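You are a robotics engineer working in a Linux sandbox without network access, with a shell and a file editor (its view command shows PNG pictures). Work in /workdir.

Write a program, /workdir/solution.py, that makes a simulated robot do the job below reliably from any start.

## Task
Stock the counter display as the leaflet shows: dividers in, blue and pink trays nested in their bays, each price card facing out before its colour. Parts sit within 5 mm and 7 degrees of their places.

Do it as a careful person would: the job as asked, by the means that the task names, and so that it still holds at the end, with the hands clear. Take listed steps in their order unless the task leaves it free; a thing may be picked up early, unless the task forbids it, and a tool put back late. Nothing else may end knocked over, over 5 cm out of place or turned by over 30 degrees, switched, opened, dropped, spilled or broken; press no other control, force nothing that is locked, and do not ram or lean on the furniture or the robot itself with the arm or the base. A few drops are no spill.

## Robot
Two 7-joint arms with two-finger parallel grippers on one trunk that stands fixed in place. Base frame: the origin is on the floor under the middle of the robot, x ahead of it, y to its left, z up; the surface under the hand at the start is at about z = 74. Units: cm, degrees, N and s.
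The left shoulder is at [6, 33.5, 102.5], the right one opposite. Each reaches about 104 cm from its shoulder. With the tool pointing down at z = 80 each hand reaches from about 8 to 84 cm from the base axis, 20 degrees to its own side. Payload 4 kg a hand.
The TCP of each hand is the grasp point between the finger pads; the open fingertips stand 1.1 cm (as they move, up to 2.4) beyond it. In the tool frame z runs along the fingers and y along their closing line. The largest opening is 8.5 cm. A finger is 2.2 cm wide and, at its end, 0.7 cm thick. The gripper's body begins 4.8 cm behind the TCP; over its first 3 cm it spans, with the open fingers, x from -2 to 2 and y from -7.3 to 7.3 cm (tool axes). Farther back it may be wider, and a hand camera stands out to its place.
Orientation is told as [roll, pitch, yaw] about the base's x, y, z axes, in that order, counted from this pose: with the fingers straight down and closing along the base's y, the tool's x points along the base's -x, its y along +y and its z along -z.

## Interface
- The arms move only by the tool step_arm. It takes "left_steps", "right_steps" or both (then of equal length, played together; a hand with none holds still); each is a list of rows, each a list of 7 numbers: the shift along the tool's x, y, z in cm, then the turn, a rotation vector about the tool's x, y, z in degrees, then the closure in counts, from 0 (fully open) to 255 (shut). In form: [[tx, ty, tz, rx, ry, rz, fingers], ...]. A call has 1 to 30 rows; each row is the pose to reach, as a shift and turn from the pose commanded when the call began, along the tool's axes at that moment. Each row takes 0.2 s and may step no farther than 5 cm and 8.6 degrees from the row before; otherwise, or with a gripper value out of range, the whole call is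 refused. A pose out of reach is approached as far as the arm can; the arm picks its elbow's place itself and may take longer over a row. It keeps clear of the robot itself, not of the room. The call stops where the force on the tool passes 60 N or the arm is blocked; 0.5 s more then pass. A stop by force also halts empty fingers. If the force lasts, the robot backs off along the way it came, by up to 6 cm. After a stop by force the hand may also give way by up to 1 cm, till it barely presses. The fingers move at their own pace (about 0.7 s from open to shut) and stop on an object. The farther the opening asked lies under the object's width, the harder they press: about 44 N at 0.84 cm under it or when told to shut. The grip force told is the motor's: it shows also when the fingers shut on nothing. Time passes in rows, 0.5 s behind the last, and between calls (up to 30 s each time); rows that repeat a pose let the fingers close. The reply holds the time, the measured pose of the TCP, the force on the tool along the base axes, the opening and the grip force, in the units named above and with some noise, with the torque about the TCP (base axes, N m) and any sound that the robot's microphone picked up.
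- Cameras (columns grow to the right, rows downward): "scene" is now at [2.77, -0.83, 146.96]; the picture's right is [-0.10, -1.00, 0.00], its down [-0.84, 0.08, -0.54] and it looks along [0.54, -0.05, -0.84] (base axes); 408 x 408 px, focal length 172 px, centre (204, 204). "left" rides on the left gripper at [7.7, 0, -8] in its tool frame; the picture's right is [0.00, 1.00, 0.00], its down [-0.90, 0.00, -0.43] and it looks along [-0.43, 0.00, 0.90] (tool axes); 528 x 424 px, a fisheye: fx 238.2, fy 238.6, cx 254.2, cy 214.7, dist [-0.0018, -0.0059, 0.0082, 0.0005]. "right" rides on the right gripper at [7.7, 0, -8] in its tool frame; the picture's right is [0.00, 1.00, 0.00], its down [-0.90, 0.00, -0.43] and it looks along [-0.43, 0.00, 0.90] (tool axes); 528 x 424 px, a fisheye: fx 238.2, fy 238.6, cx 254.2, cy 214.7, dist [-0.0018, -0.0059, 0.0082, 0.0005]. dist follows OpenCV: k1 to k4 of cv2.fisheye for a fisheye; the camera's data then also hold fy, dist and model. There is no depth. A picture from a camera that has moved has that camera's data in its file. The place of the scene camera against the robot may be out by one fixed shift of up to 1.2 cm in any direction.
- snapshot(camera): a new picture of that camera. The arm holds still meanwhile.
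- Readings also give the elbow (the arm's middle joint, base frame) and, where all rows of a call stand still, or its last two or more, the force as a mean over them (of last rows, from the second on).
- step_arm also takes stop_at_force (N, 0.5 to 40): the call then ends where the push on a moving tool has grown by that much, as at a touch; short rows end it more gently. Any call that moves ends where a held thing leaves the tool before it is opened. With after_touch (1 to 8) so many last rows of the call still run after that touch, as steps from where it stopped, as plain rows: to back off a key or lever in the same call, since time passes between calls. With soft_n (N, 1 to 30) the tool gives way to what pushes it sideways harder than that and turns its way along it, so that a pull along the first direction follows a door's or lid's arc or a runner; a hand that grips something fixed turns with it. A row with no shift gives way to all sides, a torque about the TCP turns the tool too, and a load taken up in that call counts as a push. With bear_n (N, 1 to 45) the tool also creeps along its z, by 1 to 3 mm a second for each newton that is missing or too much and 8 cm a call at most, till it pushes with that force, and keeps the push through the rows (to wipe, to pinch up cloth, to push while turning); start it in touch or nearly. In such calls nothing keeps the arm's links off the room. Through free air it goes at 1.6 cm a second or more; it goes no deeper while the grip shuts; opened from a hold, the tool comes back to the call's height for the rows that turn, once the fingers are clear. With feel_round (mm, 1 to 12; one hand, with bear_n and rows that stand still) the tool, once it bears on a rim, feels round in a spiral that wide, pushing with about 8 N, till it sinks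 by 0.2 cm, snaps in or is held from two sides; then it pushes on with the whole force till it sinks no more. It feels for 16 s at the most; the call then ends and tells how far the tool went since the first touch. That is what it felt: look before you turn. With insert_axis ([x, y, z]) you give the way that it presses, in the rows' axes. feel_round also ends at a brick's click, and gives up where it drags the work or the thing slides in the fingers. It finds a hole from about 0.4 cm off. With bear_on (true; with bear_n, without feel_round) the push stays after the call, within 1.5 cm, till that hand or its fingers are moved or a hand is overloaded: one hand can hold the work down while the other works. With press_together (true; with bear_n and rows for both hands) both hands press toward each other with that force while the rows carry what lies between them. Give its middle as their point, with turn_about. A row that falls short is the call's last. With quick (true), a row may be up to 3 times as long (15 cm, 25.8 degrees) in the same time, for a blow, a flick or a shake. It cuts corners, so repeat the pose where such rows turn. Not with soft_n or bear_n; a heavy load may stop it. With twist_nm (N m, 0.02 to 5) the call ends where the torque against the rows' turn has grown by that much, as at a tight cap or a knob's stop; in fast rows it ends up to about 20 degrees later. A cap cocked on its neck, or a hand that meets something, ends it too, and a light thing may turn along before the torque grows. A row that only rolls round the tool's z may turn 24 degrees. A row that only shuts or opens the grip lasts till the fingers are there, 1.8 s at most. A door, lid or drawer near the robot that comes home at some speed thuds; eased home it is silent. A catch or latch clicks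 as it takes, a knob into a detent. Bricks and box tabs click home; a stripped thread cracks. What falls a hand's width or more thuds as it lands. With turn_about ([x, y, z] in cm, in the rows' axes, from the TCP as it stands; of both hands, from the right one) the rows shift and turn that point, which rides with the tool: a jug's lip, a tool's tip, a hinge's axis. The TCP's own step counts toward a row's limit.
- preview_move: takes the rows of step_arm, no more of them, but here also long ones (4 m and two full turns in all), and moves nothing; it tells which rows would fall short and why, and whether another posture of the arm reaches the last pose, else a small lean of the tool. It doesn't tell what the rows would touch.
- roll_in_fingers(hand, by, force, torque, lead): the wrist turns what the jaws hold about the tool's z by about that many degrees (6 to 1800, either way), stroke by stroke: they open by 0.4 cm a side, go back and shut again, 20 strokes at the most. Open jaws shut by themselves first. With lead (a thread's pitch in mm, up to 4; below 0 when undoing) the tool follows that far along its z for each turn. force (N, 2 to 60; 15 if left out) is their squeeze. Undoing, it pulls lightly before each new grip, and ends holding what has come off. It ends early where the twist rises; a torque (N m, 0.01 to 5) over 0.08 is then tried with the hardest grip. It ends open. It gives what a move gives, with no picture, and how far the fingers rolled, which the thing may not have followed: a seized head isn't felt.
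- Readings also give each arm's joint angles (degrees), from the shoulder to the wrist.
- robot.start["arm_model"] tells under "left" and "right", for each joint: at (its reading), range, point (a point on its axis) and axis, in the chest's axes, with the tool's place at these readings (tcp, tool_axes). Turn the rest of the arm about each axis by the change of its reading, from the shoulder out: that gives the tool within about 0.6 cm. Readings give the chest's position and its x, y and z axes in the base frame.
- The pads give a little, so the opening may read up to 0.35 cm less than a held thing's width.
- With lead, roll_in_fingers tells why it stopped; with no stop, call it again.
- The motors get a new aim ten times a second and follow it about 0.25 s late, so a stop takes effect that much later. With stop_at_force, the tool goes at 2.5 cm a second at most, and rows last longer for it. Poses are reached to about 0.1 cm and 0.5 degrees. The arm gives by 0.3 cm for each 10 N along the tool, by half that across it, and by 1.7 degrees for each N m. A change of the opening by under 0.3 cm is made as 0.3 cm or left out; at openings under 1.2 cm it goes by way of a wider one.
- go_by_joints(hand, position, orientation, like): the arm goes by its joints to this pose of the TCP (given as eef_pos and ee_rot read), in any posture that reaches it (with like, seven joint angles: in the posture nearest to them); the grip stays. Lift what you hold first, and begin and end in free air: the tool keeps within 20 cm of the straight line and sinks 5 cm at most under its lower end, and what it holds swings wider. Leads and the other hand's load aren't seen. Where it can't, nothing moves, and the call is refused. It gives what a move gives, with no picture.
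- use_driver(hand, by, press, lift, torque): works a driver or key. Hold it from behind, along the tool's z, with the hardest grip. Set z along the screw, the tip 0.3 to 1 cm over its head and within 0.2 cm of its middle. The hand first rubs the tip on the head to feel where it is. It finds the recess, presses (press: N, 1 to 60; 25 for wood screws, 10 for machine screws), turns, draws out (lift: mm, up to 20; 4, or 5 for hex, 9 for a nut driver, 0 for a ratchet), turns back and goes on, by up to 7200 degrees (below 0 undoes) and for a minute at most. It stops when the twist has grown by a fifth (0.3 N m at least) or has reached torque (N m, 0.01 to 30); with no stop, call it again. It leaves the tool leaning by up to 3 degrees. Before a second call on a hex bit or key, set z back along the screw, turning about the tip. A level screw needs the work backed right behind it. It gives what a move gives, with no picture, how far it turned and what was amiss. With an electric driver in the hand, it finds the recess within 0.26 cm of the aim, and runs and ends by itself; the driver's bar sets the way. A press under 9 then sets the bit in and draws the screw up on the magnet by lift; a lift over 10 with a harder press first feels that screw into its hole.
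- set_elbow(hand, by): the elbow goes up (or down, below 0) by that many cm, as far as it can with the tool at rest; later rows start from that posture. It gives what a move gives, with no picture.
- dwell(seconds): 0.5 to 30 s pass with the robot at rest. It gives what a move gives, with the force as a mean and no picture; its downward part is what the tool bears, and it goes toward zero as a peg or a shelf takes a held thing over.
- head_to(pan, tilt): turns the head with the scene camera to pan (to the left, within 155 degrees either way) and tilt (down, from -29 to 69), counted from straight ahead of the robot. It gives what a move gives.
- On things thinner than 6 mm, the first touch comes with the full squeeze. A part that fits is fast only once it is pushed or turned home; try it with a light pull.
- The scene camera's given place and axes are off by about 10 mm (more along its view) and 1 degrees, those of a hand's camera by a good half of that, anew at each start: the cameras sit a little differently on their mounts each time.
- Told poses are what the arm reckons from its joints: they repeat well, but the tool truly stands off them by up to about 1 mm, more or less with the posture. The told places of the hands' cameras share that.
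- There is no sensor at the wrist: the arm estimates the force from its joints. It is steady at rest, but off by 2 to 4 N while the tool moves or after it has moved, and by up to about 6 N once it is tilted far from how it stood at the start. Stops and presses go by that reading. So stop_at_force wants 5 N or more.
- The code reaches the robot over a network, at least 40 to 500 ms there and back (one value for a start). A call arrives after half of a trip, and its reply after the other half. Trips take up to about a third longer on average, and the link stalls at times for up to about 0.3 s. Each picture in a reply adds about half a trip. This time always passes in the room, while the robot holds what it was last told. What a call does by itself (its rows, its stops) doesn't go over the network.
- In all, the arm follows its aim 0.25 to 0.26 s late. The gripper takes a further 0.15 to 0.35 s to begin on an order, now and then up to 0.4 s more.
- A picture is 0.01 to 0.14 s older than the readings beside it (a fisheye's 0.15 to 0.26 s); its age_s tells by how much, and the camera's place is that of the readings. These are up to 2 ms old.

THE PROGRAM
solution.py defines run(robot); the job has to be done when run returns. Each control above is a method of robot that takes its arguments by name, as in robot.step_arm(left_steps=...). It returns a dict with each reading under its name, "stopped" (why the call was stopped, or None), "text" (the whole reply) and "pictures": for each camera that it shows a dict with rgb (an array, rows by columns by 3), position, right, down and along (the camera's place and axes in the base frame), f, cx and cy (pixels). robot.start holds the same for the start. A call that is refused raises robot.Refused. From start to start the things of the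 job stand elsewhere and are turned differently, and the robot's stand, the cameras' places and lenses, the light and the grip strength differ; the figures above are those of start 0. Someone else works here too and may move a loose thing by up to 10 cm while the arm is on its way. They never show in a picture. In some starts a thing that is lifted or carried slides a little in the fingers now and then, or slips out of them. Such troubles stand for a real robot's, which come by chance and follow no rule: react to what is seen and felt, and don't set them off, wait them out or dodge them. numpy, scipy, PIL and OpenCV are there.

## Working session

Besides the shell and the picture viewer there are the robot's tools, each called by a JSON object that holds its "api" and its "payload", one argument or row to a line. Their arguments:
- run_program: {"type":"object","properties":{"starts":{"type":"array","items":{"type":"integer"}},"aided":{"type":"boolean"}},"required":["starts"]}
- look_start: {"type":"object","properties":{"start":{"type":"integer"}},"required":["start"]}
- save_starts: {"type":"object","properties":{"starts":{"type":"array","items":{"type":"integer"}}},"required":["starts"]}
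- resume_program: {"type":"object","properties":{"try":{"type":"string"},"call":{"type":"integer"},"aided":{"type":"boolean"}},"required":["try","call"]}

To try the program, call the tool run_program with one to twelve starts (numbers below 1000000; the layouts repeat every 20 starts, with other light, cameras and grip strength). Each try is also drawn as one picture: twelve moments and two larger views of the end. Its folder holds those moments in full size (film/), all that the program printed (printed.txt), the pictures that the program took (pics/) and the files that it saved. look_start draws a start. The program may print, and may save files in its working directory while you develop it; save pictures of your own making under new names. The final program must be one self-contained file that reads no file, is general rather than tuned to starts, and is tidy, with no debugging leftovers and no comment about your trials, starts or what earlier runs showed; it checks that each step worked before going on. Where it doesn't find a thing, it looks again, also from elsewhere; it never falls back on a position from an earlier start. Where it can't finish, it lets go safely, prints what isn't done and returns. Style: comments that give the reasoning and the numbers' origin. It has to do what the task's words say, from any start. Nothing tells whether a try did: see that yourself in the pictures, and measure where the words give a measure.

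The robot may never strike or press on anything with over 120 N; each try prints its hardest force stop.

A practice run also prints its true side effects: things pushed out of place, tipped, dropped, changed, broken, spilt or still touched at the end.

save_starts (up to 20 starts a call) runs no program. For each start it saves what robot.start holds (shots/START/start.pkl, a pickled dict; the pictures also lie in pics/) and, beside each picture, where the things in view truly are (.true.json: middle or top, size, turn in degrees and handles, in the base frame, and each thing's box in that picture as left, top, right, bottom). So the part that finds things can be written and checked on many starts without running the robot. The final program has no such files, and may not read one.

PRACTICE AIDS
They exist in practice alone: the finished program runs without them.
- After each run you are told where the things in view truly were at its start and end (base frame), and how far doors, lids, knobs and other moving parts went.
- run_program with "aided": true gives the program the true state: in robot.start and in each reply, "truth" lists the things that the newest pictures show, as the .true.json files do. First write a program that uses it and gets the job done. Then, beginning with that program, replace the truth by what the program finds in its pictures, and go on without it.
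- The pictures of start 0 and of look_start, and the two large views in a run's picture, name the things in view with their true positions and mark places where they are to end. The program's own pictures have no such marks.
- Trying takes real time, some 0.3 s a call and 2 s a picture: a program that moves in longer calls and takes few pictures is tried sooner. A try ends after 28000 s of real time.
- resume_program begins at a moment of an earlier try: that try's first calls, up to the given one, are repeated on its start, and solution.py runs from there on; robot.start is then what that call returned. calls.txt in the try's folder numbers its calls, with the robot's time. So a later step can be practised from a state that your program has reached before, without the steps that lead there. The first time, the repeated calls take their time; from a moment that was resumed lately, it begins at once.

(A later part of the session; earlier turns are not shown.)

```bash
cd /workdir && cat src/c_models.py src/d_search.py
```

```text
# ---------------------------------------------------------------- the things (sizes measured in close-up pictures)

DECK, RAIL = 2.2, 3.4       # heights of the display's deck and of its slotted rails
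SLOTS = (-12.8, 0.0, 12.8)
BAYS = {"blue": 6.4, "pink": -6.4}      # the leaflet has blue on the left, as seen from the front
CHANNEL_X, CHANNEL_FLOOR, CHANNEL_TOP = -10.06, 0.6, 2.76       # where the cards stand
NEST = 0.6                  # rise from one nested tray to the next


def display_shape():
    """Origin under the middle of the deck, x toward the header."""
    wall, rail, channel = (165, 163, 158), (105, 105, 108), (75, 75, 78)
    width = (-14.5, 14.5)
    header = box((9.6, 9.85), width, (0, 10), wall)
    solids = [box((-9.6, 9.6), width, (0, DECK), TINTS["grey"]), box((-9.85, -9.6), width, (0, RAIL), wall), header,
              box((9.58, 9.6), (-14.3, 14.3), (7.1, 9.9), TINTS["green"])]
    ends = [-14.5, *(y + side * 0.35 for y in SLOTS for side in (-1, 1)), 14.5]
    solids += [box(xs, ys, (DECK, RAIL), rail) for xs in ((-9.6, -8.5), (8.5, 9.6)) for ys in zip(ends[::2], ends[1::2])]
    for y in BAYS.values():
        solids.append(box((-10.45, -9.85), (y - 2.5, y + 2.5), (0.2, 1.03), channel))
        for side in (-1, 1):
            solids += [box((-10.3, -9.85), (y + side * 3.13, y + side * 3.31), (0.2, CHANNEL_TOP), channel),
                       box((-10.45, -10.3), (y + side * 2.5, y + side * 3.31), (0.2, CHANNEL_TOP), channel)]
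    return Shape(solids, 0.6, [box((-10.45, 9.85), width, (0, RAIL), wall), header])


def divider_shape():
    """Origin under the middle of the foot, x along the plate."""
    outline = (9.45, 0), (9.45, 4), (9.15, 4.7), (8.45, 5)
    plate = Solid([(side * x, y, z) for side in (-1, 1) for y in (-0.15, 0.15) for x, z in outline], (205, 203, 198))
    return Shape([plate, box((-7.5, 7.5), (-0.9, 0.9), (0, 0.2), (170, 168, 162))], 0.45)


def tray_shape(tint):
    """Origin under the middle of the floor, x along the tray. The walls slope by 28 degrees up to a bead."""
    colour = np.array(TINTS[tint])
    solids = [box((-5.8, 5.8), (-3.36, 3.36), (0, 0.15), colour)]
    ring = [(1, 1), (-1, 1), (-1, -1), (1, -1)]
    for pair in zip(ring, ring[1:] + ring[:1]):
        solids += [Solid([(sx * (x - d), sy * (y - d), z) for sx, sy in pair for d in (0, 0.2)
                          for x, y, z in ((5.8, 3.36, 0), (7.7, 5.2, 3.6))], colour),
                   Solid([(sx * (7.75 - d), sy * (5.25 - d), z) for sx, sy in pair for d in (0, 0.3) for z in (3.4, 3.7)],
                         1.1 * colour)]
    outline = (5.8, 3.36, 0), (7.8, 5.3, 3.4), (7.8, 5.3, 3.7)
    return Shape(solids, 0.6, [Solid([(sx * x, sy * y, z) for sx, sy in ring for x, y, z in outline], colour)])


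def card_shape(tint):
    """Origin in the middle of the lower edge; the printed face looks along -x and is cream below a coloured band."""
    body = box((-0.08, 0.08), (-2.85, 2.85), (0, 4.6), 1.1 * np.array(TINTS[tint]))
    return Shape([body], 0.25, paint=[box((-0.09, -0.08), (-2.85, 2.85), (0, 3.24), (230, 218, 195))])


def block_shape():
    """The wooden stand of the cards, with two slots across x."""
    wood, width = TINTS["wood"], (-3.75, 3.75)
    ribs = [box((x + side * 0.16, x + side * 1.35), width, (0.8, 2), wood) for x in (-2.5, 2.5) for side in (-1, 1)]
    return Shape([box((-3.85, 3.85), width, (0, 0.8), wood), *ribs], 0.5, [box((-3.85, 3.85), width, (0, 2), wood)])


DISPLAY, BLOCK = display_shape(), block_shape()
LEAFLET = Shape([Solid([(x + d, y, z) for d in (0, 0.3) for y in (-21, 21) for x, z in ((-4, 0), (9.7, 26.4))],
                       (190, 186, 175))], 1.0)      # an A3 board that leans back by 28 degrees
CARTON = Shape([box((-7.5, 7.5), (-15, 9.5), (0, 13), UNKNOWN)], 3.0)       # oversize: it is only placed by its colour
# The table stands in a corner of the room. Its origin, and that of the walls, is its free corner at the front left.
TOP = Shape([box((0, 70), (-140, 0), (-2.5, 0), TINTS["table"])], 2.0, [box((0, 70), (-140, 0), (-74, 0), UNKNOWN)],
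            paint=[box((-200, 70), (-140, 200), (-75, -74), (190, 165, 145))])      # the floor
WALLS = Shape([box((-60, 90), (-170, -138), (0, 99), UNKNOWN), box((72, 90), (-170, 30), (0, 99), UNKNOWN)], 50.0)
STAND = Shape([box((-10, 15.5), (-45.5, 45.5), (70, 74), (60, 60, 65))], 50.0)      # the plate that bears the arms


def gripper_shape(opening):
    """What the gripper hides from its own camera, in the tool frame. The tips draw back as the fingers open."""
    inner, tip = opening / 2, np.interp(opening, (0, 4, 8.5), (2.5, 2.3, 1.3))
    solids = [box((-3.8, 3.8), (-3.8, 3.8), (-9, -6.0), UNKNOWN)]
    for side in (-1, 1):
        pad = [(inner - 0.1, tip), (inner + 0.9, tip), (inner + 1.5, tip - 0.7), (inner + 1.5, tip - 4), (inner - 0.1, tip - 4)]
        links = [(inner, tip - 3.9), (inner + 3.1, tip - 4.1), (7.0, -6.8), (1, -8), (0.5 * inner, tip - 6.5)]
        solids += [Solid([(x, side * y, z) for x in (-half, half) for y, z in outline], UNKNOWN)
                   for outline, half in ((pad, 1.2), (links, 1.5))]
    return Shape(solids, 3.0)


# ---------------------------------------------------------------- finding things by their colour

CELL = 0.4      # cm per cell of the maps of the table
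TABLE = 74.0    # its nominal height
TABLE_AREA = ((12, 108), (-80, 72))


def chroma(rgb):
    rgb = np.asarray(rgb, np.float32) + 2
    return np.log(rgb[..., [0, 2]] / rgb[..., [1]])


def tint_shares(view):
    """For each tint, how much each pixel has of it; and which pixels count (not the robot's own hand)."""
    pixels = view.grid(4)
    hidden = np.isfinite(cast(view.hiding, view.T[:3, 3], view.rays(pixels.reshape(-1, 2)))[0])
    free = cv2.resize((view.shows(pixels) & ~hidden.reshape(pixels.shape[:2])).astype(np.float32), view.rgb.shape[1::-1])
    smooth = cv2.GaussianBlur(view.rgb, (0, 0), 0.7)
    # The bare table is darker than the things on it, so the commonest darker colour tells the picture's colour cast.
    spots = view.project(np.stack(np.meshgrid(np.arange(36, 80), np.arange(-60, 60), TABLE), -1)[:, :, 0])
    seen = np.vstack([TINTS["table"], sample(smooth, spots)[view.shows(spots) & (sample(free, spots) > 0.9)]])
    bare = chroma(seen[seen.sum(1) <= np.median(seen.sum(1))])
    brown = np.median(bare, axis=0)
    for _ in range(6):
        weight = np.exp(-0.5 * ((bare - brown) ** 2).sum(1) / 0.05 ** 2) + 1e-9
        brown = weight @ bare / weight.sum()
    colours = chroma(smooth) + chroma(TINTS["table"]) - brown
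    nearness = {name: np.exp(-norm(colours - chroma(tint), axis=-1) / 0.03) for name, tint in TINTS.items()}
    total = sum(nearness.values())
    nearness["any"] = total - nearness["table"]
    return {name: (free * near / total).astype(np.float32) for name, near in nearness.items()}, free


def tint_map(views, tint, points):
    """How surely each point lies in a thing of this tint: all views that show the point must show the tint there."""
    share, count = np.zeros(points.shape[:2]), np.zeros(points.shape[:2])
    for view in views:
        view.tints = view.tints or tint_shares(view)
        pixels = view.project(points)
        weight = view.shows(pixels) * unit(view.T[:3, 3] - points)[..., 2] ** 2     # steep views are seldom blocked
        share += weight * sample(view.tints[0][tint], pixels)
        count += weight * sample(view.tints[1], pixels)
    return ((share / (count + 0.05)) ** 3).astype(np.float32)


def candidates(views, patches, table, yaws, area=TABLE_AREA, sides=((1, 0), (0, -1), (0, 1), (-1, 0))):
    """Level poses, best first, at which the patches show their tints and the strips beside them do not.

    A patch is a level rectangle about the thing's origin: (tint, height, half length in x, half length in y).
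    """
    xs, ys = (np.arange(*span, CELL) for span in area)
    maps = [tint_map(views, tint, np.stack(np.meshgrid(xs, ys, table + height, indexing="ij"), -1)[:, :, 0])
            for tint, height, *_ in patches]
    best, best_yaw = np.full((len(xs), len(ys)), -1.0), np.zeros((len(xs), len(ys)))
    for yaw in yaws:
        score = 0
        for tints, (_, _, *halves) in zip(maps, patches):
            size = int((norm(halves) + 2.5) / CELL)
            local = np.stack(np.mgrid[-size:size + 1, -size:size + 1], -1) * CELL @ flat(0, 0, 0, yaw)[:2, :2]

            def mean(middle, extent):
                kernel = np.clip(0.5 + (extent - abs(local - middle)).min(-1) / CELL, 0, 1)
                return cv2.filter2D(tints, -1, kernel / kernel.sum(), borderType=cv2.BORDER_REPLICATE)

            strips = [mean(np.multiply(side, np.add(halves, 1.1)), np.where(side, 0.5, halves)) for side in sides]
            score += mean(0, np.array(halves)) - 0.5 * (np.max(strips, 0) + np.mean(strips, 0))
        best_yaw[score > best] = yaw
        best = np.maximum(best, score)
    best = (best / len(patches)).astype(np.float32)
    peaks = np.argwhere((best == cv2.dilate(best, np.ones((9, 9)))) & (best > 0.08))
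    peaks = peaks[np.argsort(-best[tuple(peaks.T)])]
    return [(best[i, j], flat(xs[i], ys[j], table, best_yaw[i, j])) for i, j in peaks]


def hue(rgb):
    """A colour as three numbers. Brightness counts little, since lamps and shadows change it."""
    return np.concatenate([chroma(rgb), 0.15 * np.log(rgb.sum(-1, keepdims=True) + 6)], -1)


def strangeness(view, shape, scene):
    """Two maps at half size: how much more a pixel looks like the shape than like the scene, and the scene's depth."""
    pixels, scene = view.grid(2), [*scene, *view.hiding]
    depth = cast(scene, view.T[:3, 3], view.rays(pixels.reshape(-1, 2)))[0].reshape(pixels.shape[:2])
    known, seen = hue(view.colours(scene, pixels)), hue(sample(cv2.blur(view.rgb, (2, 2)), pixels))
    usable = view.shows(pixels) & np.isfinite(known).all(-1) & (depth < 80)
    seen -= np.median((seen - known)[usable], axis=0)
    own = np.min([norm(seen - hue(solid.colour), axis=-1) for solid in shape.solids], axis=0)
    gain = np.where(usable, np.tanh((norm(seen - known, axis=-1) - own) / 0.06), 0)
    return gain.astype(np.float32), np.minimum(depth, 999).astype(np.float32)


def tumbled(views, shape, scene, point):
    """The pose, in any attitude and within 16 cm of a point on the table, that covers most of what the scene lacks."""
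    maps = [strangeness(view, shape, scene) for view in views]
    sizes = np.array([ConvexHull(solid.corners).area for solid in shape.solids])
    inside = [RANDOM.dirichlet([0.3] * len(solid.corners)) @ solid.corners - shape.middle
              for solid in RANDOM.choice(shape.solids, 150, p=sizes / sizes.sum())]

    def cover(points):
        gains = []
        for view, (gain, depth) in zip(views, maps):
            pixels = (view.project(points) - 0.5) / 2
            hidden = norm(points - view.T[:3, 3], axis=-1) > sample(depth, pixels) + 0.3
            gains.append(np.where(hidden, -0.1, sample(gain, pixels)))
        return np.mean(gains, axis=0)

    def merit(rows):
        turns = Rotation.from_rotvec(rows[:, 3:], degrees=True).as_matrix()
        return cover(inside @ turns.transpose(0, 2, 1) + rows[:, None, :3]).mean(1)

    cloud = point + RANDOM.uniform((-16, -16, 0), (16, 16, 8), (200, 200, 3))
    weight = cover(cloud).ravel().clip(0.01) ** 4
    middles = RANDOM.choice(cloud.reshape(-1, 3), 200, p=weight / weight.sum())
    best = evolve(merit, np.hstack([middles, RANDOM.uniform(-130, 130, (200, 3))]), 100)[0]
    return pose(best[:3], best[3:]) @ pose(-shape.middle)
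```

```bash
cd /workdir && cat src/e_arm.py src/f_room.py src/g_parts.py
```

```text
# ---------------------------------------------------------------- arms

class Trouble(Exception):
    """A step did not go as planned."""


class NoWay(Trouble):
    """No path to a pose is both clear and within reach; nothing has moved."""


# The hand camera's told place in the tool frame; it looks 25.5 degrees toward the fingers.
CAMERA = pose((7.7, 0, -8)) @ pose(turn=(0, -25.5, 0)) @ pose(turn=(0, 0, 90))
UPPER_ARM, FOREARM, WRIST = 42.1, 31.4, 31.0       # link lengths from the arm model; WRIST is joint 6 to the TCP
SPAN = UPPER_ARM + FOREARM                         # shoulder to wrist of the straight arm
# Paths keep a little inside the joints' ends. Joint 3 also stays under 90 degrees and joint 6 keeps its sign:
# otherwise shoulder or wrist flip over, and the arm is left jammed against its ends.
JOINT_RANGE = np.array([(-150, 150), (-60, 120), (-85, 85), (6, 143), (-165, 165), (8, 115), (-172, 172)]).T


def tool_pose(xyz, yaw, lean=0.0):
    """Tool pose with the fingers down, turned by yaw, then leant so that the camera looks farther ahead."""
    return flat(*xyz, yaw) @ pose(turn=(0, -lean, 0)) @ DOWN


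def aimed(target, distance, yaw, lean):
    """Tool pose that puts the target on the camera's axis at this distance."""
    T = tool_pose((0, 0, 0), yaw, lean)
    return shifted(T, np.asarray(target) - apply(T @ CAMERA, (0, 0, distance)))


def yaw_and_tilt(T):
    """Splits the tool's orientation into a turn about the vertical and a tilt in the turned axes."""
    axis = np.cross([0, 0, -1], T[:3, 2])
    tilt = unit(axis) * np.degrees(np.arctan2(norm(axis), -T[2, 2]))
    yaw = heading(pose(turn=-tilt) @ T @ DOWN)
    return yaw, apply(flat(0, 0, 0, -yaw), tilt)


def line(start, goal, step=3.5, turn_step=8.0, spin=0, bow=(0, 0, 0)):
    """Rows from one pose to another, eased at both ends. A held thing that is level at both ends stays level.

    `spin` adds a full turn about the vertical and `bow` bends the line by that much at its middle.
    """
    (yaw0, tilt0), (yaw1, tilt1) = yaw_and_tilt(start), yaw_and_tilt(goal)
    turn, shift = wrap(yaw1 - yaw0) + spin, goal[:3, 3] - start[:3, 3]
    steps = max((norm(shift) + 4 * norm(bow)) / step, (abs(turn) + norm(tilt1 - tilt0)) / turn_step, 0.1)
    t = np.linspace(0, 1, 1 + int(np.ceil(1.3 * steps)))[1:, None]
    t -= 0.28 * np.sin(2 * np.pi * t) / (2 * np.pi)
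    path = np.tile(np.eye(4), (len(t), 1, 1))
    path[:, :3, 3] = start[:3, 3] + t * shift + 4 * t * (1 - t) * bow
    path[:, :3, :3] = (Rotation.from_rotvec((yaw0 + t * turn) * [0, 0, 1], degrees=True)
                       * Rotation.from_rotvec(tilt0 + t * (tilt1 - tilt0), degrees=True)).as_matrix()
    return path @ DOWN


def hand_spheres(opening):
    """Rows of x, y, z and radius that cover the hand in the tool frame, from the fingertips up to the wrist."""
    inner, tip = opening / 2, np.interp(opening, (0, 4, 8.5), (2.4, 2.2, 1.1))
    finger = [(x, inner + r, tip - back, r) for x in (-0.7, 0.7) for back, r in ((0.35, 0.4), (1.3, 0.65), (2.8, 0.65))]
    side = np.array([*finger, (0, inner + 2.1, tip - 4.9, 1.3), (0, 5.6, -6.6, 1.5), (5, 2.5, -15.5, 3)])
    middle = [(8.3, 0, -9.7, 2.4), (-4.2, 0, -9.9, 2.8), (0, 0, -9, 4), *((0, 0, -z, 4.8) for z in (14, 20, 26, WRIST))]
    return np.vstack([side, side * [1, -1, 1, 1], middle])


class Arm:
    def __init__(self, robot, name):
        self.robot, self.name = robot, name
        self.side = 1 if name == "left" else -1
        self.shoulder = np.array([6.0, 33.5 * self.side, 102.5])
        self.mount = np.eye(4)      # the camera's true place against its told one
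        self.asked = 8.5            # the opening sent with each row
        model, chest = robot.start["arm_model"][name], robot.start["chest position"]
        self.zero, self.axes, self.pivots = np.array(model["at"]), unit(np.array(model["axis"])), np.add(model["point"], chest)
        self.zero_tool = pose(np.add(model["tcp"], chest))
        self.zero_tool[:3, :3] = np.transpose(model["tool_axes"])
        self.twists = np.zeros((7, 4, 4))
        self.twists[:, :3, :3] = np.cross(np.eye(3), self.axes[:, None])
        self.twists[:, :3, 3] = np.cross(self.pivots, self.axes)
        self.read(robot.start)
        self.sent = self.tool       # the pose last commanded, which the rows count from

    def read(self, reply):
        self.tool = pose(reply[self.name + "_eef_pos"])
        self.tool[:3, :3] = Rotation.from_euler("xyz", reply[self.name + "_ee_rot"], degrees=True).as_matrix()
        self.tool = self.tool @ DOWN
        self.opening = reply[self.name + "_opening"]
        self.joints = np.array(reply[self.name + "_joint angles"])
        self.elbow = np.array(reply[self.name + "_elbow"])
        self.stopped = reply.get("stopped")

    def high_elbows(self, poses):
        """The wrist, and the elbow at its highest, for these tool poses."""
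        wrist = poses[:, :3, 3] - WRIST * poses[:, :3, 2]
        span = norm(wrist - self.shoulder, axis=1, keepdims=True)
        along = (wrist - self.shoulder) / span
        rise = np.arccos(np.clip((span ** 2 + UPPER_ARM ** 2 - FOREARM ** 2) / (2 * UPPER_ARM * span), -1, 1))
        up = unit([0, 0, 1] - along[:, 2:] * along)
        return wrist, self.shoulder + UPPER_ARM * (np.cos(rise) * along + np.sin(rise) * up)

    def strain(self, poses):
        """A quick cost that grows as poses near the arm's limits, with a high elbow; infinite if out of reach.

        Joint 4 folds to a span of 25 cm; `bend` is joint 6 and `twist` is joint 7.
        """
        poses = np.asarray(poses)
        wrist, elbow = self.high_elbows(poses)
        x, y, z = np.einsum("nij,ni->jn", poses[:, :3, :3], wrist - elbow)
        span, bend, twist = norm(wrist - self.shoulder, axis=1), *np.degrees(np.arctan2([np.hypot(x, y), abs(y)], [z, x]))
        spare = np.array([SPAN - span.max(), span.min() - 25, (118 - bend.max()) / 5])
        if spare.min() < 0:
            return np.inf
        return (2 / (spare + 0.05)).sum() + max(0, 25 - bend.min()) / 6 + max(0, twist.max() - 145) / 15

    def follow(self, joints, poses):
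        """Predicts a path: the joints at its end, the elbow along it and a cost. None if it leaves the joints' range.

        The arm takes the least joint motion that moves the tool as asked; so reckoned, the joints come out within 2 degrees.
        """
        low, high = np.minimum(JOINT_RANGE[0], joints - 1), np.maximum(JOINT_RANGE[1], joints + 1)
        spare, elbows = np.inf, []
        for T in poses:
            angles = np.radians(joints - self.zero)[:, None, None]
            turns = np.eye(4) + np.sin(angles) * self.twists + (1 - np.cos(angles)) * self.twists @ self.twists
            links = np.array(list(itertools.accumulate(turns, np.matmul)))
            tool = links[-1] @ self.zero_tool
            axes, pivots = (np.einsum("nij,nj->ni", links[:, :3, :3], each) for each in (self.axes, self.pivots))
            J = np.hstack([np.cross(axes, tool[:3, 3] - pivots - links[:, :3, 3]), axes]).T
            error = np.r_[T[:3, 3] - tool[:3, 3], np.cross(tool[:3, :3].T, T[:3, :3].T).sum(0) / 2]
            joints = joints + np.degrees(J.T @ np.linalg.solve(J @ J.T + 1e-6 * np.eye(6), error))
            spare = np.minimum(spare, np.minimum(joints - low, high - joints))
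            if spare.min() < 0:
                return None
            elbows.append(pivots[3] + links[3, :3, 3])
        return joints, np.array(elbows), (15 / (spare + 3)).sum()

    def rows(self, poses):
        """The poses as rows. Their rotation vectors run on past half a turn, or the wrist would be wound back."""
        closure = np.interp(self.asked, (0, 0.8, 1.9, 5.2, 8.5), (255, 230, 200, 100, 0))       # as measured
        rows = [np.zeros(7)]
        for T in poses:
            row = six(inv(self.sent) @ T)
            turns = row[3:] + 360 * np.arange(-2, 3)[:, None] * unit(row[3:])
            rows.append(np.r_[row[:3], turns[norm(turns - rows[-1][3:6], axis=1).argmin()], closure])
        return {self.name + "_steps": np.array(rows[1:]).tolist()}

    def reaches(self, poses):
        """Asks the robot whether the arm would get through these poses, from where it is now."""
        try:
            return "every row is in reach" in self.robot.preview_move(**self.rows(poses))["text"]
        except self.robot.Refused:
            return False

    def drawn_in(self, T, slack=1.7):
        """T, moved toward the shoulder on its level if it is out of reach."""
        out = T[:3, 3] - WRIST * T[:3, 2] - self.shoulder
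        excess = max(0.0, norm(out[:2]) - np.sqrt((SPAN - slack) ** 2 - out[2] ** 2))
        return shifted(T, -excess * unit(out * [1, 1, 0]))

    def spheres(self, poses, opening, elbows=None):
        """Centres (poses x spheres x 3) and radii of spheres that cover the hand and the forearm."""
        hand = hand_spheres(opening)
        wrist, elbow = self.high_elbows(poses)
        forearm = wrist[:, None] + np.linspace(0.2, 1, 5)[:, None] * ((elbow if elbows is None else elbows) - wrist)[:, None]
        return np.hstack([carried(poses, hand[:, :3]), forearm]), np.r_[hand[:, 3], [5.5] * 5]

    def play(self, poses, hold=0, **options):
        """Runs through tool poses, 30 to a call. False if the arm was stopped or fell short."""
        poses = [*poses, *[poses[-1]] * hold]
        for first in range(0, len(poses), 30):
            batch = poses[first:first + 30]
            try:
                reply = self.robot.step_arm(**self.rows(batch), **options)
            except self.robot.Refused as refusal:
                raise Trouble("a move was refused: %s" % refusal)
            self.read(reply)
            if reply["stopped"] or "out of reach" in reply["text"]:
                self.sent = self.tool
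                return False
            # The pose reached scatters by 0.7 mm and 0.3 degrees about the commanded one, so small misses count in part.
            miss = six(inv(batch[-1]) @ self.tool)
            self.sent = batch[-1] @ pose(0.3 * miss[:3], 0.3 * miss[3:]) if norm(miss[:3]) < 0.25 else self.tool
        return True

    def move(self, goal, step=3.5, hold=0, **options):
        return self.play(line(self.sent, goal, step), hold, **options)

    def grip(self, opening):
        self.asked = opening
        self.play([self.sent], hold=3)

    def raise_elbow(self):
        """The elbow drifts sideways from move to move; 0.6 cm under its top it has swung by about 12 degrees."""
        if self.high_elbows(self.tool[None])[1][0, 2] - self.elbow[2] > 0.6:
            try:
                self.read(self.robot.set_elbow(hand=self.name, by=30))
            except self.robot.Refused:
                pass        # ways are planned from the joints as they stand

    def holds(self):
        """The fingers read 0.17 cm on a card, 0.26 on a divider, 0.4 on a tray's rim and 0 on nothing."""
        return self.asked == 0 and 0.07 < self.opening < 0.8

    def gripper(self):
        return Body(gripper_shape(self.opening), self.tool)

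    def look(self):
        view = View(self.robot.snapshot(camera=self.name)["pictures"][self.name], self)
        view.hiding = [self.gripper()]
        return view


# ---------------------------------------------------------------- paths that keep clear

class Way:
    """A path up to a height, across and down again."""

    def __init__(self, arm, start, goal, height, spin, bow):
        above = [arm.drawn_in(raised(T, height - T[2, 3])) if height > T[2, 3] else T for T in (start, goal)]
        self.legs = [(start, above[0], 0, (0, 0, 0))] * (above[0] is not start) + [(*above, spin, bow)]
        self.legs += [(above[1], goal, 0, (0, 0, 0))] * (above[1] is not goal)

    def poses(self, pace=1.0):
        """At pace 1 the rows are 3.5 cm and 8 degrees long, a little within what step_arm allows."""
        return [T for a, b, spin, bow in self.legs for T in line(a, b, 3.5 * pace, 8 * pace, spin, bow)]

    def sketch(self):
        """Few and long rows, for a preview."""
        return self.poses(7)


class Room:
    """The two arms and the things known to be on the table."""

    def __init__(self, robot):
        self.arms = [Arm(robot, "left"), Arm(robot, "right")]
        self.table = TABLE          # refined once the display has been measured
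        self.bodies = []

    def other(self, arm):
        return self.arms[arm is self.arms[0]]

    def gaps(self, points, radii, ignore=(), table=True):
        """For each pose's spheres, the least distance to the table and the things on it."""
        gap = points[..., 2] - (self.table if table else -np.inf)
        for body in self.bodies:
            if body not in ignore:
                local = apply(inv(body.T), points)
                for hull in body.shape.hulls:
                    gap = np.minimum(gap, (local @ hull.planes[:, :3].T + hull.planes[:, 3]).max(-1))
        return (gap - radii).min(1)

    def hand_gaps(self, arm, poses, opening, ignore=(), elbows=None):
        return self.gaps(*arm.spheres(np.asarray(poses), opening, elbows), ignore)

    def arm_gaps(self, arm, poses, other_pose, elbows=None):
        """For each pose, the distance between the two arms, less 2 cm for elbows that have swung."""
        points, radii = arm.spheres(np.asarray(poses), 3.0, elbows)
        others, other_radii = self.other(arm).spheres(other_pose[None], 8.5)
        return (norm(points[:, :, None] - others[0], axis=-1) - radii[:, None] - other_radii).min((1, 2)) - 2

    def ways(self, arm, joints, start, goal, load=None, grasp=None, then=()):
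        """Ways within the joints' range that keep 2 cm from everything (less only close to tight ends), the plainest first.

        `grasp` is the pose of the tool in the frame of the load; `then` are poses to go on to in straight lines.
        """
        opening, held = (max(arm.asked, 2.0), []) if load is None else (0.5, [load])

        def room_at(poses, elbows=None):
            gaps = np.minimum(self.hand_gaps(arm, poses, opening, held, elbows),
                              self.arm_gaps(arm, poses, self.other(arm).tool, elbows))
            for body in held:
                gaps = np.minimum(gaps, self.gaps(carried(poses @ inv(grasp), body.shape.outline), 0, held))
            return gaps

        ends, low = room_at(np.array([start, goal])), min(start[2, 3], goal[2, 3])
        turn = wrap(yaw_and_tilt(goal)[0] - yaw_and_tilt(start)[0])
        onward = [T for a, b in zip([goal, *then], then) for T in line(a, b, 2)]
        # Joint 7 takes most of a turn about the vertical, and the shoulder up to 90 degrees.
        spins = [spin for spin in (0, 360, -360) if abs(joints[6] - arm.side * (turn + spin)) < 265]
        for bow in ((0, 0, 0), (-10, 0, 0), (10, 0, 0), (0, 12 * arm.side, 0), (-20, 0, 0)):
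            found = []
            # The lowest clear way and a high one are offered: height changes how the wrist winds.
            for spin, rises in itertools.product(spins, ((0, 2, 4, 6, 9, 13), (18, 24, 30))):
                for rise in rises:
                    way = Way(arm, start, goal, low + rise, spin, bow)
                    fine = np.array(way.poses(0.6))
                    course = arm.follow(joints, [*fine, *onward])
                    near = [gap - 0.2 + 0.4 * norm(fine[:, :3, 3] - T[:3, 3], axis=1) for gap, T in zip(ends, (start, goal))]
                    if course and (room_at(fine, course[1][:len(fine)]) > np.minimum(2.0, np.minimum(*near))).all():
                        way.joints = course[0]
                        found.append((course[2] + len(fine) / 15 + rise / 6, way))
                        break
            yield from (way for _, way in sorted(found, key=lambda entry: entry[0]))

    def way_to(self, arm, goal, load=None, grasp=None, then=()):
        """The first clear way from here that the robot's own preview confirms."""
        for way in itertools.islice(self.ways(arm, arm.joints, arm.sent, goal, load, grasp, then), 6):
            if arm.reaches(way.sketch()):
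                return way
        raise NoWay("no clear way for the %s hand" % arm.name)

    def travel(self, arm, goal, load=None, then=()):
        """Moves along a clear way and rests for two rows, since a picture is up to 0.26 s old.

        Where a row falls short all the same, a new way is planned from there.
        """
        grasp = None if load is None else inv(load.T) @ arm.tool
        for as_planned in (load is not None, False, False):
            if not as_planned:
                arm.raise_elbow()
            try:
                way = self.way_to(arm, goal, load, grasp, then)
            except NoWay:
                if as_planned:
                    continue
                raise
            done = arm.play(way.poses(), hold=2)
            if load is not None:
                load.T = arm.tool @ inv(grasp)
                if not arm.holds():
                    raise Trouble("the %s slipped out of the fingers" % load.name)
            if done:
                return
            if arm.stopped:
                break
        raise Trouble("the %s hand did not get through" % arm.name)


# ---------------------------------------------------------------- the three kinds of parts

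class Grasp:
    """The tool's pose in a part's frame. `give` is how the part yields as the fingers shut; dear grasps come last."""

    def __init__(self, tool, opening, cost, give=np.eye(4)):
        self.tool, self.opening, self.cost, self.give = tool, opening, cost, give

    def on(self, T):
        return T @ self.give @ self.tool


class Kind:
    """What a kind of part looks like and how it is handled.

    patches     what the search by colour looks for
    stands      height of its origin over the table as it waits
    play        how far it may stand from where it was last seen (3 x cm, 3 x degrees, in its own axes)
    slide       how far it may lie off its grasp, in the tool's axes: flat pads let a plate move only in its own plane
    opening     of the fingers, to let go
    mouth       how far over its seat it enters what guides it
    spare       how much higher than planned it may be let go, if it has slid deeper into the fingers
    """
    slide, spare = (0.8, 0.02, 0.8, 0.05, 6, 0.05), 0.25


class Divider(Kind):
    name, opening, mouth, stands = "divider", 1.8, RAIL - DECK, 0.0
    turns, yaws, play = (0, 180), range(0, 180, 3), (0.8, 0.4, 0.04, 0.2, 0.1, 2)

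    def __init__(self):
        self.shape, self.patches = divider_shape(), [("grey", 4.7, 9, 0.3), ("grey", 0.2, 7.5, 0.9)]
        # By its faces, 3 cm deep.
        self.grasps = [Grasp(flat(0, 0, 0, side) @ tool_pose((shift, 0, 4.4), 0, lean), 1.8, abs(shift) / 3 + abs(lean) / 15)
                       for side in (0, 180) for shift in (0, -3, 3, -6, 6) for lean in (0, -15, 15, -30, 30)]


class Tray(Kind):
    opening, mouth, stands, spare = 2.0, 5.0, 0.0, 0.7
    turns, yaws, play = (0, 180), range(0, 180, 4), (0.6, 0.6, 0.04, 0.2, 0.2, 3)
    slide = (0.8, 0.05, 0.8, 1.5, 6, 0.7)       # held by one wall, it sags by 2 degrees

    def __init__(self, tint):
        self.name, self.shape, self.patches = tint + " tray", tray_shape(tint), [(tint, 3.6, 7.7, 5.2)]
        # By the middle of a wall, along its slope, 1.6 cm deep. The bays seldom leave room beside the long walls.
        walls = [flat(0, 0, 0, turn) @ pose((-half, 0, 3.55), (0, -28, 0))
                 for turn, half in ((0, 7.65), (180, 7.65), (90, 5.15), (270, 5.15))]
        self.grasps = [Grasp(wall @ tool_pose((0, 0, 0.8), side, lean), 2.0, abs(lean) / 12 + 2 * (number > 1))
                       for number, wall in enumerate(walls) for side in (-90, 90) for lean in (0, -10, 10, -20, 20, -32, 32)]


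class Card(Kind):
    opening, mouth, stands = 1.3, RAIL - CHANNEL_FLOOR, 0.8
    turns, play = (0,), (0.2, 0.5, 0.05, 0.3, 3, 2)

    def __init__(self, tint):
        self.name, self.shape, self.tint = tint + " card", card_shape(tint), tint
        # By its faces, 1.4 cm deep. Its slot lets it tip by some 8 degrees, which helps at the end of the reach.
        self.grasps = [Grasp(tool_pose((0, 0, 5.6), side, lean), 1.5 + abs(tip) / 12, abs(lean) / 15 + abs(tip) / 2,
                             pose((0, 0, 0.6), (0, tip, 0)) @ pose((0, 0, -0.6)))
                       for side in (-90, 90) for lean in (0, -15, 15, -30, 30) for tip in (0, -4, 4, -7, 7, -10, 10, -13, 13)]


class Part(Body):
    def __init__(self, kind, T):
        super().__init__(kind.shape, T, kind.name)
        self.kind, self.place, self.failures = kind, None, []


class Place:
    """Where a part is to go, in the display's frame.

    `drop` is how far it may slide home by itself, where the fingers have no room to take it all the way.
    """

    def __init__(self, kind, seat, drop=0.3, lead=0.0):
        self.kind, self.seat, self.drop, self.lead = kind, seat, drop, lead


def leaflet_steps():
    """The places in the leaflet's order: three dividers, blue and pink trays by turns (four and three), two cards."""
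    divider, trays = Divider(), {tint: Tray(tint) for tint in BAYS}
    return [*(Place(divider, flat(0, y, DECK)) for y in SLOTS),
            *(Place(trays[tint], flat(0, BAYS[tint], DECK + k // 2 * NEST), *((2.6, 0.55) if k > 1 else ()))
              for k, tint in zip(range(7), itertools.cycle(BAYS))),
            *(Place(Card(tint), flat(CHANNEL_X, y, CHANNEL_FLOOR), 1.4) for tint, y in BAYS.items())]
```

```bash
cd /workdir && cat src/h_survey.py src/i_plan.py
```

```text
# ---------------------------------------------------------------- looking at the table

STEADY = [0.04] * 3 + [0.05] * 3        # scatter of a hand camera's pose from one posture to the next
OVERVIEWS = [((30, 16, 90), (55, 42, 35), (62, 30, 160), (32, 45, 180)),        # x, y and yaw for the left hand
             ((45, 10, 200), (68, 18, 120), (45, 55, 90), (28, 32, 40))]
BLOCK_PLAY = (0.8, 0.8, 0.03, 0.05, 0.05, 5)
DOUBTFUL, FOUND = 0.35, 0.65            # shares of a part's edges that pictures confirm; true fits mostly reach 0.8
HIGH = 108.0                            # the hands pass over everything here; the leaflet's top is at 100.5


def steady(views):
    return [Free(STEADY, [view]) for view in views]


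class Survey(Room):
    """Finds the things and keeps track of them."""

    def __init__(self, robot):
        super().__init__(robot)
        self.places = leaflet_steps()
        self.kinds = list(dict.fromkeys(place.kind for place in self.places))
        self.cards = [kind for kind in self.kinds if isinstance(kind, Card)]
        self.display = None

    def parts(self, kind=None):
        return [body for body in self.bodies if isinstance(body, Part) and kind in (None, body.kind)]

    def missing(self, kind):
        return sum(place.kind is kind for place in self.places) - len(self.parts(kind))

    def look(self, arm):
        view = arm.look()
        view.hiding = [each.gripper() for each in self.arms]
        return view

    def look_from(self, arm, poses):
        """Pictures from those of the poses that the arm has a clear way to."""
        views = []
        for T in poses:
            try:
                self.travel(arm, arm.drawn_in(T, 2.7))
                views.append(self.look(arm))
            except NoWay:
                continue
        return views

    def aside(self, arm):
        """Where an idle hand leaves the display and most of the table to the other one."""
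        middle = self.display.T[1, 3] if self.display else 0.0
        return tool_pose((30, arm.side * max(44, 45 + arm.side * middle), HIGH), 120 * arm.side)

    def rest(self, arm):
        if norm(six(inv(self.aside(arm)) @ arm.tool)) > 2:
            self.travel(arm, self.aside(arm))

    def overview(self, stops):
        views = []
        for arm in self.arms:
            arm.asked = 8.5
            views += self.look_from(arm, [tool_pose((x, y * arm.side, HIGH), yaw * arm.side) for x, y, yaw in stops])
        return views

    def nearer(self, point):
        """The hand that is nearer to a point; the other one makes room."""
        arm = min(self.arms, key=lambda each: norm(point - each.shoulder))
        self.rest(self.other(arm))
        return arm

    def close_ups(self, point, distance=30, turns=(-75, 75, 180), lean=0):
        """Pictures of a spot from several sides."""
        arm = self.nearer(point)
        arm.asked = 8.5
        outward = np.degrees(np.arctan2(*(point - arm.shoulder)[1::-1]))
        return self.look_from(arm, [aimed(point, distance, outward + turn, lean) for turn in turns])

    def calibrate(self, views):
        """Finds the display's pose and the true mounts of both hand cameras (up to 1.6 cm off) in one fit.

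        Returns for each hand the share of the display's edges that a typical view of it confirms.
        """
        mounts = [Free((0.5, 0.5, 0.9, 0.6, 0.6, 0.6), [view for view in views if view.arm is arm]) for arm in self.arms]
        for arm, mount in zip(self.arms, mounts):
            mount.value = six(arm.mount)
        stand = Free((1.5, 1.5, 0.1, 0.01, 0.01, 4), [self.display])
        stand.value[2] = self.display.T[2, 3] - self.table
        fit(views, [self.display], [], [*mounts, stand, *steady(views)], (20, 8, 3))
        for arm, mount in zip(self.arms, mounts):
            arm.mount = pose(mount.value[:3], mount.value[3:])
        for view in views:
            view.T = view.told @ view.arm.mount
        return [np.median([agreement([view], self.display, []) for view in mount.things] or 0) for mount in mounts]

    def find_display(self):
        """Finds the display from above, then pictures it from all sides for the calibration. Returns all views."""
        views = []
        for stops in OVERVIEWS:
            views += self.overview(stops)
            for _, T in candidates(views, [("grey", DECK, 9.8, 14.5)], self.table, range(-88, 89, 4))[:1]:
                self.display = Body(DISPLAY, T, "display")
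            if self.display and max(self.calibrate(views)) > 0.5:
                break
        else:
            raise Trouble("the display was not found")
        self.bodies = [self.display, Body(WALLS, self.display.T, "walls")]
        # Turning about the fingers shows the camera's offset across them, a leaning view the offset along them.
        for yaws in ((290, 200, 110, 20), (245, 155, 65), (270, 180, 90, 0)):
            x, y, z = self.display.T[:3, 3]
            for arm in self.arms:
                views += self.look_from(arm, [aimed((x - 3, y, z + 3), 34, 270 * arm.side, 33),
                                              *(tool_pose((x - 2, y, z + 18), yaw * arm.side) for yaw in yaws)])
                self.rest(arm)
            if min(self.calibrate(views)) > 0.75:
                self.table = self.display.T[2, 3]
                return views
        raise Trouble("the cameras could not be calibrated")

    def find_fixtures(self, views):
        """The leaflet and the carton stand behind the display; they only have to be kept clear of."""
        behind, yaws = ((self.display.T[0, 3] + 12, TABLE_AREA[0][1]), TABLE_AREA[1]), range(-20, 21, 2)
        for _, T in candidates(views, [("any", 0.3, 4, 21)], self.table, yaws, behind, ((0, 1), (0, -1), (-1, 0)))[:1]:
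            leaflet = Body(LEAFLET, T, "leaflet")
            fit(views, [leaflet], self.bodies, [Free((1, 1, 0.01, 0.01, 0.01, 3), [leaflet])], (8, 4))
            self.bodies.append(leaflet)
        top = [("any", 0.3, 7, 9.5), ("wood", 11, 7, 9.5)]
        for _, T in candidates(views, top, self.table, yaws[::2], behind, ((0, 1), (-1, 0)))[:1]:
            self.bodies.append(Body(CARTON, T, "carton"))

    def refit(self, body, views, play, reaches=(8, 4, 3)):
        """Fits one body to the views. Returns the share of its edges that they confirm."""
        fit(views, [body], self.bodies, [Free(play, [body]), *steady(views)], reaches)
        for view in views:
            view.T = view.told @ view.arm.mount
        return agreement(views, body, self.bodies)

    def vacant(self, point):
        return self.gaps(np.array([[point]]), 0)[0] > 0

    def spots(self, views, patches, yaws, height, near=None):
        """Likely poses for a thing, on the whole table or near a pose, but not within what is known."""
        x, y = (self.display.T if near is None else near)[:2, 3]
        area = ((x - 31, x + 31), (y - 66, y + 66)) if near is None else ((x - 8, x + 8), (y - 8, y + 8))
        return (T for _, T in candidates(views, patches, self.table, yaws, area) if self.vacant(apply(T, (0, 0, height))))

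    def faces_out(self, card, views):
        """Whether the card is the right way round: its back has its tint all over, its face only at the top."""
        tinted = []
        for side in (-1, 1):
            points = apply(card.T, [(0.1 * side, y, z) for y in (-2, -1, 0, 1, 2) for z in (2.0, 2.4, 2.8)])
            facing = [view for view in views if side * unit(view.T[:3, 3] - points[7]) @ card.T[:3, 0] > 0.1]
            tinted.append(tint_map(facing, card.kind.tint, points[None]).mean() if facing else 0.2)
        return tinted[0] < tinted[1]

    def find(self, kind, views, guesses):
        """Adds parts of this kind at those guesses that the views confirm; a doubtful one gets a closer look."""
        for T in itertools.islice(guesses, 8):
            part, nearest = Part(kind, T), sorted(views, key=lambda view: norm((view.T - T)[:3, 3]))[:8]
            share = self.refit(part, nearest, kind.play)
            if isinstance(kind, Card) and not self.faces_out(part, nearest):
                part.T = part.T @ flat(0, 0, 0, 180)
                share = self.refit(part, nearest, kind.play)
            if DOUBTFUL < share < FOUND:
                share = self.refit(part, self.close_ups(apply(part.T, (0, 0, 2)), 27, (-50, 50, 130)), kind.play) + 0.1
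            if share > FOUND:
                self.bodies.append(part)
            if not self.missing(kind):
                return

    def find_cards(self, views):
        """The cards are too small to be found from high up, so their wooden block is sought and pictured closely."""
        self.bodies = [body for body in self.bodies if body.shape is not BLOCK]
        wood, yaws = [("wood", 2, 3.8, 3.8)], range(-45, 45, 6)
        for spot in itertools.islice(self.spots(views, wood, yaws, 1), 3):
            close = self.close_ups(apply(spot, (0, 0, 3)), 25)
            blocks = [Body(BLOCK, T @ flat(0, 0, 0, turn), "block")
                      for T in itertools.islice(self.spots(close, wood, yaws, 1, spot), 1) for turn in (-6, 6, 84, 96)]
            shares = [self.refit(block, close, BLOCK_PLAY, (12, 6, 3)) for block in blocks]
            if max(shares, default=0) > DOUBTFUL:
                block = blocks[np.argmax(shares)]
                self.bodies.append(block)
                for T in (block.T @ flat(x, 0, Card.stands) for x in (-2.5, 2.5)):
                    band = apply(T, [[(0, y, z) for y in (-2, -1, 0, 1, 2) for z in (3.6, 4.0, 4.4)]])
                    for kind in self.cards:
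                        if self.missing(kind) and tint_map(close, kind.tint, band).mean() > 0.04:
                            self.find(kind, close, [T])
                return

    def find_all(self, views):
        """Looks for every part that is not known, and again from other places if some are still missing."""
        for stops in (None, *OVERVIEWS[::-1]):
            if stops and any(self.missing(kind) for kind in self.kinds):
                views = self.overview(stops)
            for kind in self.kinds:
                if kind not in self.cards and self.missing(kind):
                    self.find(kind, views, self.spots(views, kind.patches, kind.yaws, 3))
            if any(self.missing(kind) for kind in self.cards):
                self.find_cards(views)

    def review(self, point):
        """Looks a spot over after a surprise: forgets what is no longer there and finds it again."""
        views = self.close_ups(np.array([*point[:2], self.table + 3]), 34)
        for part in self.parts():
            if not part.place and norm(part.T[:2, 3] - point[:2]) < 18 and self.refit(part, views, part.kind.play) < 0.5:
                self.bodies.remove(part)
        self.find_all(views)


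# ---------------------------------------------------------------- choosing what to take, and how

CARRY = 7.0                 # a carried part passes this far over the table: 2 cm over any loose thing
BACK = pose((0, 0, -7))     # from a grasp to where the fingers are clear and the camera sees the part


class Move:
    """A part to be brought to a place by an arm; `seat` is the part's pose there."""

    def __init__(self, part, place, arm, grasp, seat):
        self.part, self.place, self.arm, self.grasp, self.seat, self.cost = part, place, arm, grasp, seat, 0.0


class Planner(Survey):

    def loose(self, kind=None):
        return [part for part in self.parts(kind) if not part.place]

    def lifted(self, T):
        return T @ pose((0, 0, max(CARRY - (T[2, 3] - self.table), 3.0)))

    def before(self, seat, ahead, height):
        """A pose over a seat and toward the robot: a divider's seat is only 1.5 mm from the header."""
        return shifted(seat, self.display.T[:3, :3] @ (-ahead, 0, height))

    def stops(self, move):
        """Where the part stops on its way; at the first stop it is measured in the fingers.

        A card is shown to the other hand over the bare table: at its place it would be white before the light wall.
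        """
        over = self.before(move.seat, 2.5, max(move.part.kind.mouth + 2, CARRY - move.place.seat[2, 3]))
        shown = self.display.T @ flat(-19, 0, CARRY, 90 * move.arm.side)
        return [shown, over] if move.part.kind in self.cards else [over]

    def taking(self, move):
        """The tool's poses before the part, on it, and with the part lifted."""
        at = move.grasp.on(move.part.T)
        return at @ BACK, at, self.lifted(move.part.T @ move.grasp.give) @ move.grasp.tool

    def placing(self, move, grasp):
        """The tool's poses at the stops, at the seat, and drawn back from there."""
        return [T @ grasp for T in (*self.stops(move), move.seat, move.seat @ grasp @ BACK @ inv(grasp))]

    def release_height(self, move, tool, spare=0.0):
        """How far over `tool` the fingers have to stay to keep 1 mm from the things round the seat as they open."""
        heights = np.arange(0, move.place.drop + spare + 0.05, 0.1)
        poses = [raised(tool, height) for height in heights]
        gaps = [self.hand_gaps(move.arm, poses, opening, [move.part]) for opening in (0.3, 0.9, move.part.kind.opening)]
        clear = np.min(gaps, 0) > 0.1
        return heights[clear.argmax()] if clear.any() else None

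    def effort(self, arm, poses):
        if self.arm_gaps(arm, poses, self.aside(self.other(arm))).min() < 1:
            return np.inf
        return arm.strain(poses) + norm(poses[1][:3, 3] - arm.shoulder) / 40

    def takings(self, part, T):
        """(arm, grasp, cost) for each way to take the part at pose T; room and reach to spare make it cheap."""
        for arm, grasp in itertools.product(self.arms, part.kind.grasps):
            at = grasp.on(T)
            cost = grasp.cost + self.effort(arm, [at @ BACK, at, self.lifted(T @ grasp.give) @ grasp.tool])
            if cost < np.inf:
                gap = self.hand_gaps(arm, [at, *line(at, at @ BACK, 2)], grasp.opening, [part]).min()
                if gap > 0.15:
                    yield arm, grasp, cost + 2 / (gap + 0.3)

    def moves(self, part, place, takings):
        """The takings that also do at the place, cheapest first."""
        moves = []
        for (arm, grasp, cost), turn in itertools.product(takings, part.kind.turns):
            move = Move(part, place, arm, grasp, self.display.T @ place.seat @ flat(0, 0, 0, turn))
            goal = move.seat @ grasp.tool
            if place in self.places and goal[:3, 2] @ self.display.T[:3, 0] < -0.1:     # it would lean over the header
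                continue
            move.cost = cost + self.effort(arm, self.placing(move, grasp.tool))
            drop = self.release_height(move, goal) if move.cost < np.inf else None
            if drop is not None:
                move.cost += drop + 2 * part.failures.count((arm, grasp))
                moves.append(move)
        return sorted(moves, key=lambda move: move.cost)

    def workable(self, move):
        """Whether the arm can follow a clear way to the part and on to the place."""
        arm, (before, at, lifted), (stop, *onward) = move.arm, self.taking(move), self.placing(move, move.grasp.tool)
        self.rest(self.other(arm))
        arm.raise_elbow()
        arm.asked = move.grasp.opening
        try:
            approach = self.way_to(arm, before, then=(at, lifted))
        except NoWay:
            return False
        carries = self.ways(arm, approach.joints, lifted, stop, move.part, move.grasp.tool, onward)
        return any(arm.reaches([*approach.sketch(), at, lifted, *way.sketch(), *onward]) for way in itertools.islice(carries, 3))

    def free_spots(self, part):
        """Places on the table, 3 cm from everything else, where the part could be set down."""
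        spots = [flat(x, y, 0, yaw) for x in (-20, -12, -3, 6, 14) for y in range(-48, 49, 6) for yaw in (0, 45, 90, 135)]
        outlines = carried(self.display.T @ np.array(spots), part.shape.outline)
        inside = apply(inv(self.display.T), outlines)[..., 0].min(1) > TABLE_FRONT
        clear = self.gaps(outlines, 0, [part], table=False) > 3
        return [Place(part.kind, spot) for spot, good in zip(spots, inside & clear) if good]

    def shunts(self, part, place):
        """Moves of a part to spots from where it can be brought to the place, or, without a place, just out of the way."""
        takings, moves = list(self.takings(part, part.T)), []
        spots = self.free_spots(part) if takings else []
        for spot in spots[::1 + len(spots) // 25]:
            onward = self.moves(part, place, self.takings(part, self.display.T @ spot.seat)) if place else []
            for move in self.moves(part, spot, takings)[:2] if onward or not place else []:
                move.cost += onward[0].cost if place else 0
                moves.append(move)
        return sorted(moves, key=lambda move: move.cost)

    def options(self, place):
        """Moves toward filling the place: straight there, else by way of the table, else clearing a neighbour away."""
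        parts = self.loose(place.kind)
        direct = [move for part in parts for move in self.moves(part, place, self.takings(part, part.T))]
        yield from sorted(direct, key=lambda move: move.cost)[:30]
        if place.kind not in self.cards:
            for part in parts:
                yield from self.shunts(part, place)[:10]
        for other in self.loose():
            if other.kind not in self.cards and any(0 < norm(other.T[:3, 3] - part.T[:3, 3]) < 18 for part in parts):
                yield from self.shunts(other, None)[:10]

    def choose(self, place):
        for move in self.options(place):
            if self.workable(move):
                return move
        raise Trouble("no %s can be taken" % place.kind.name)
```

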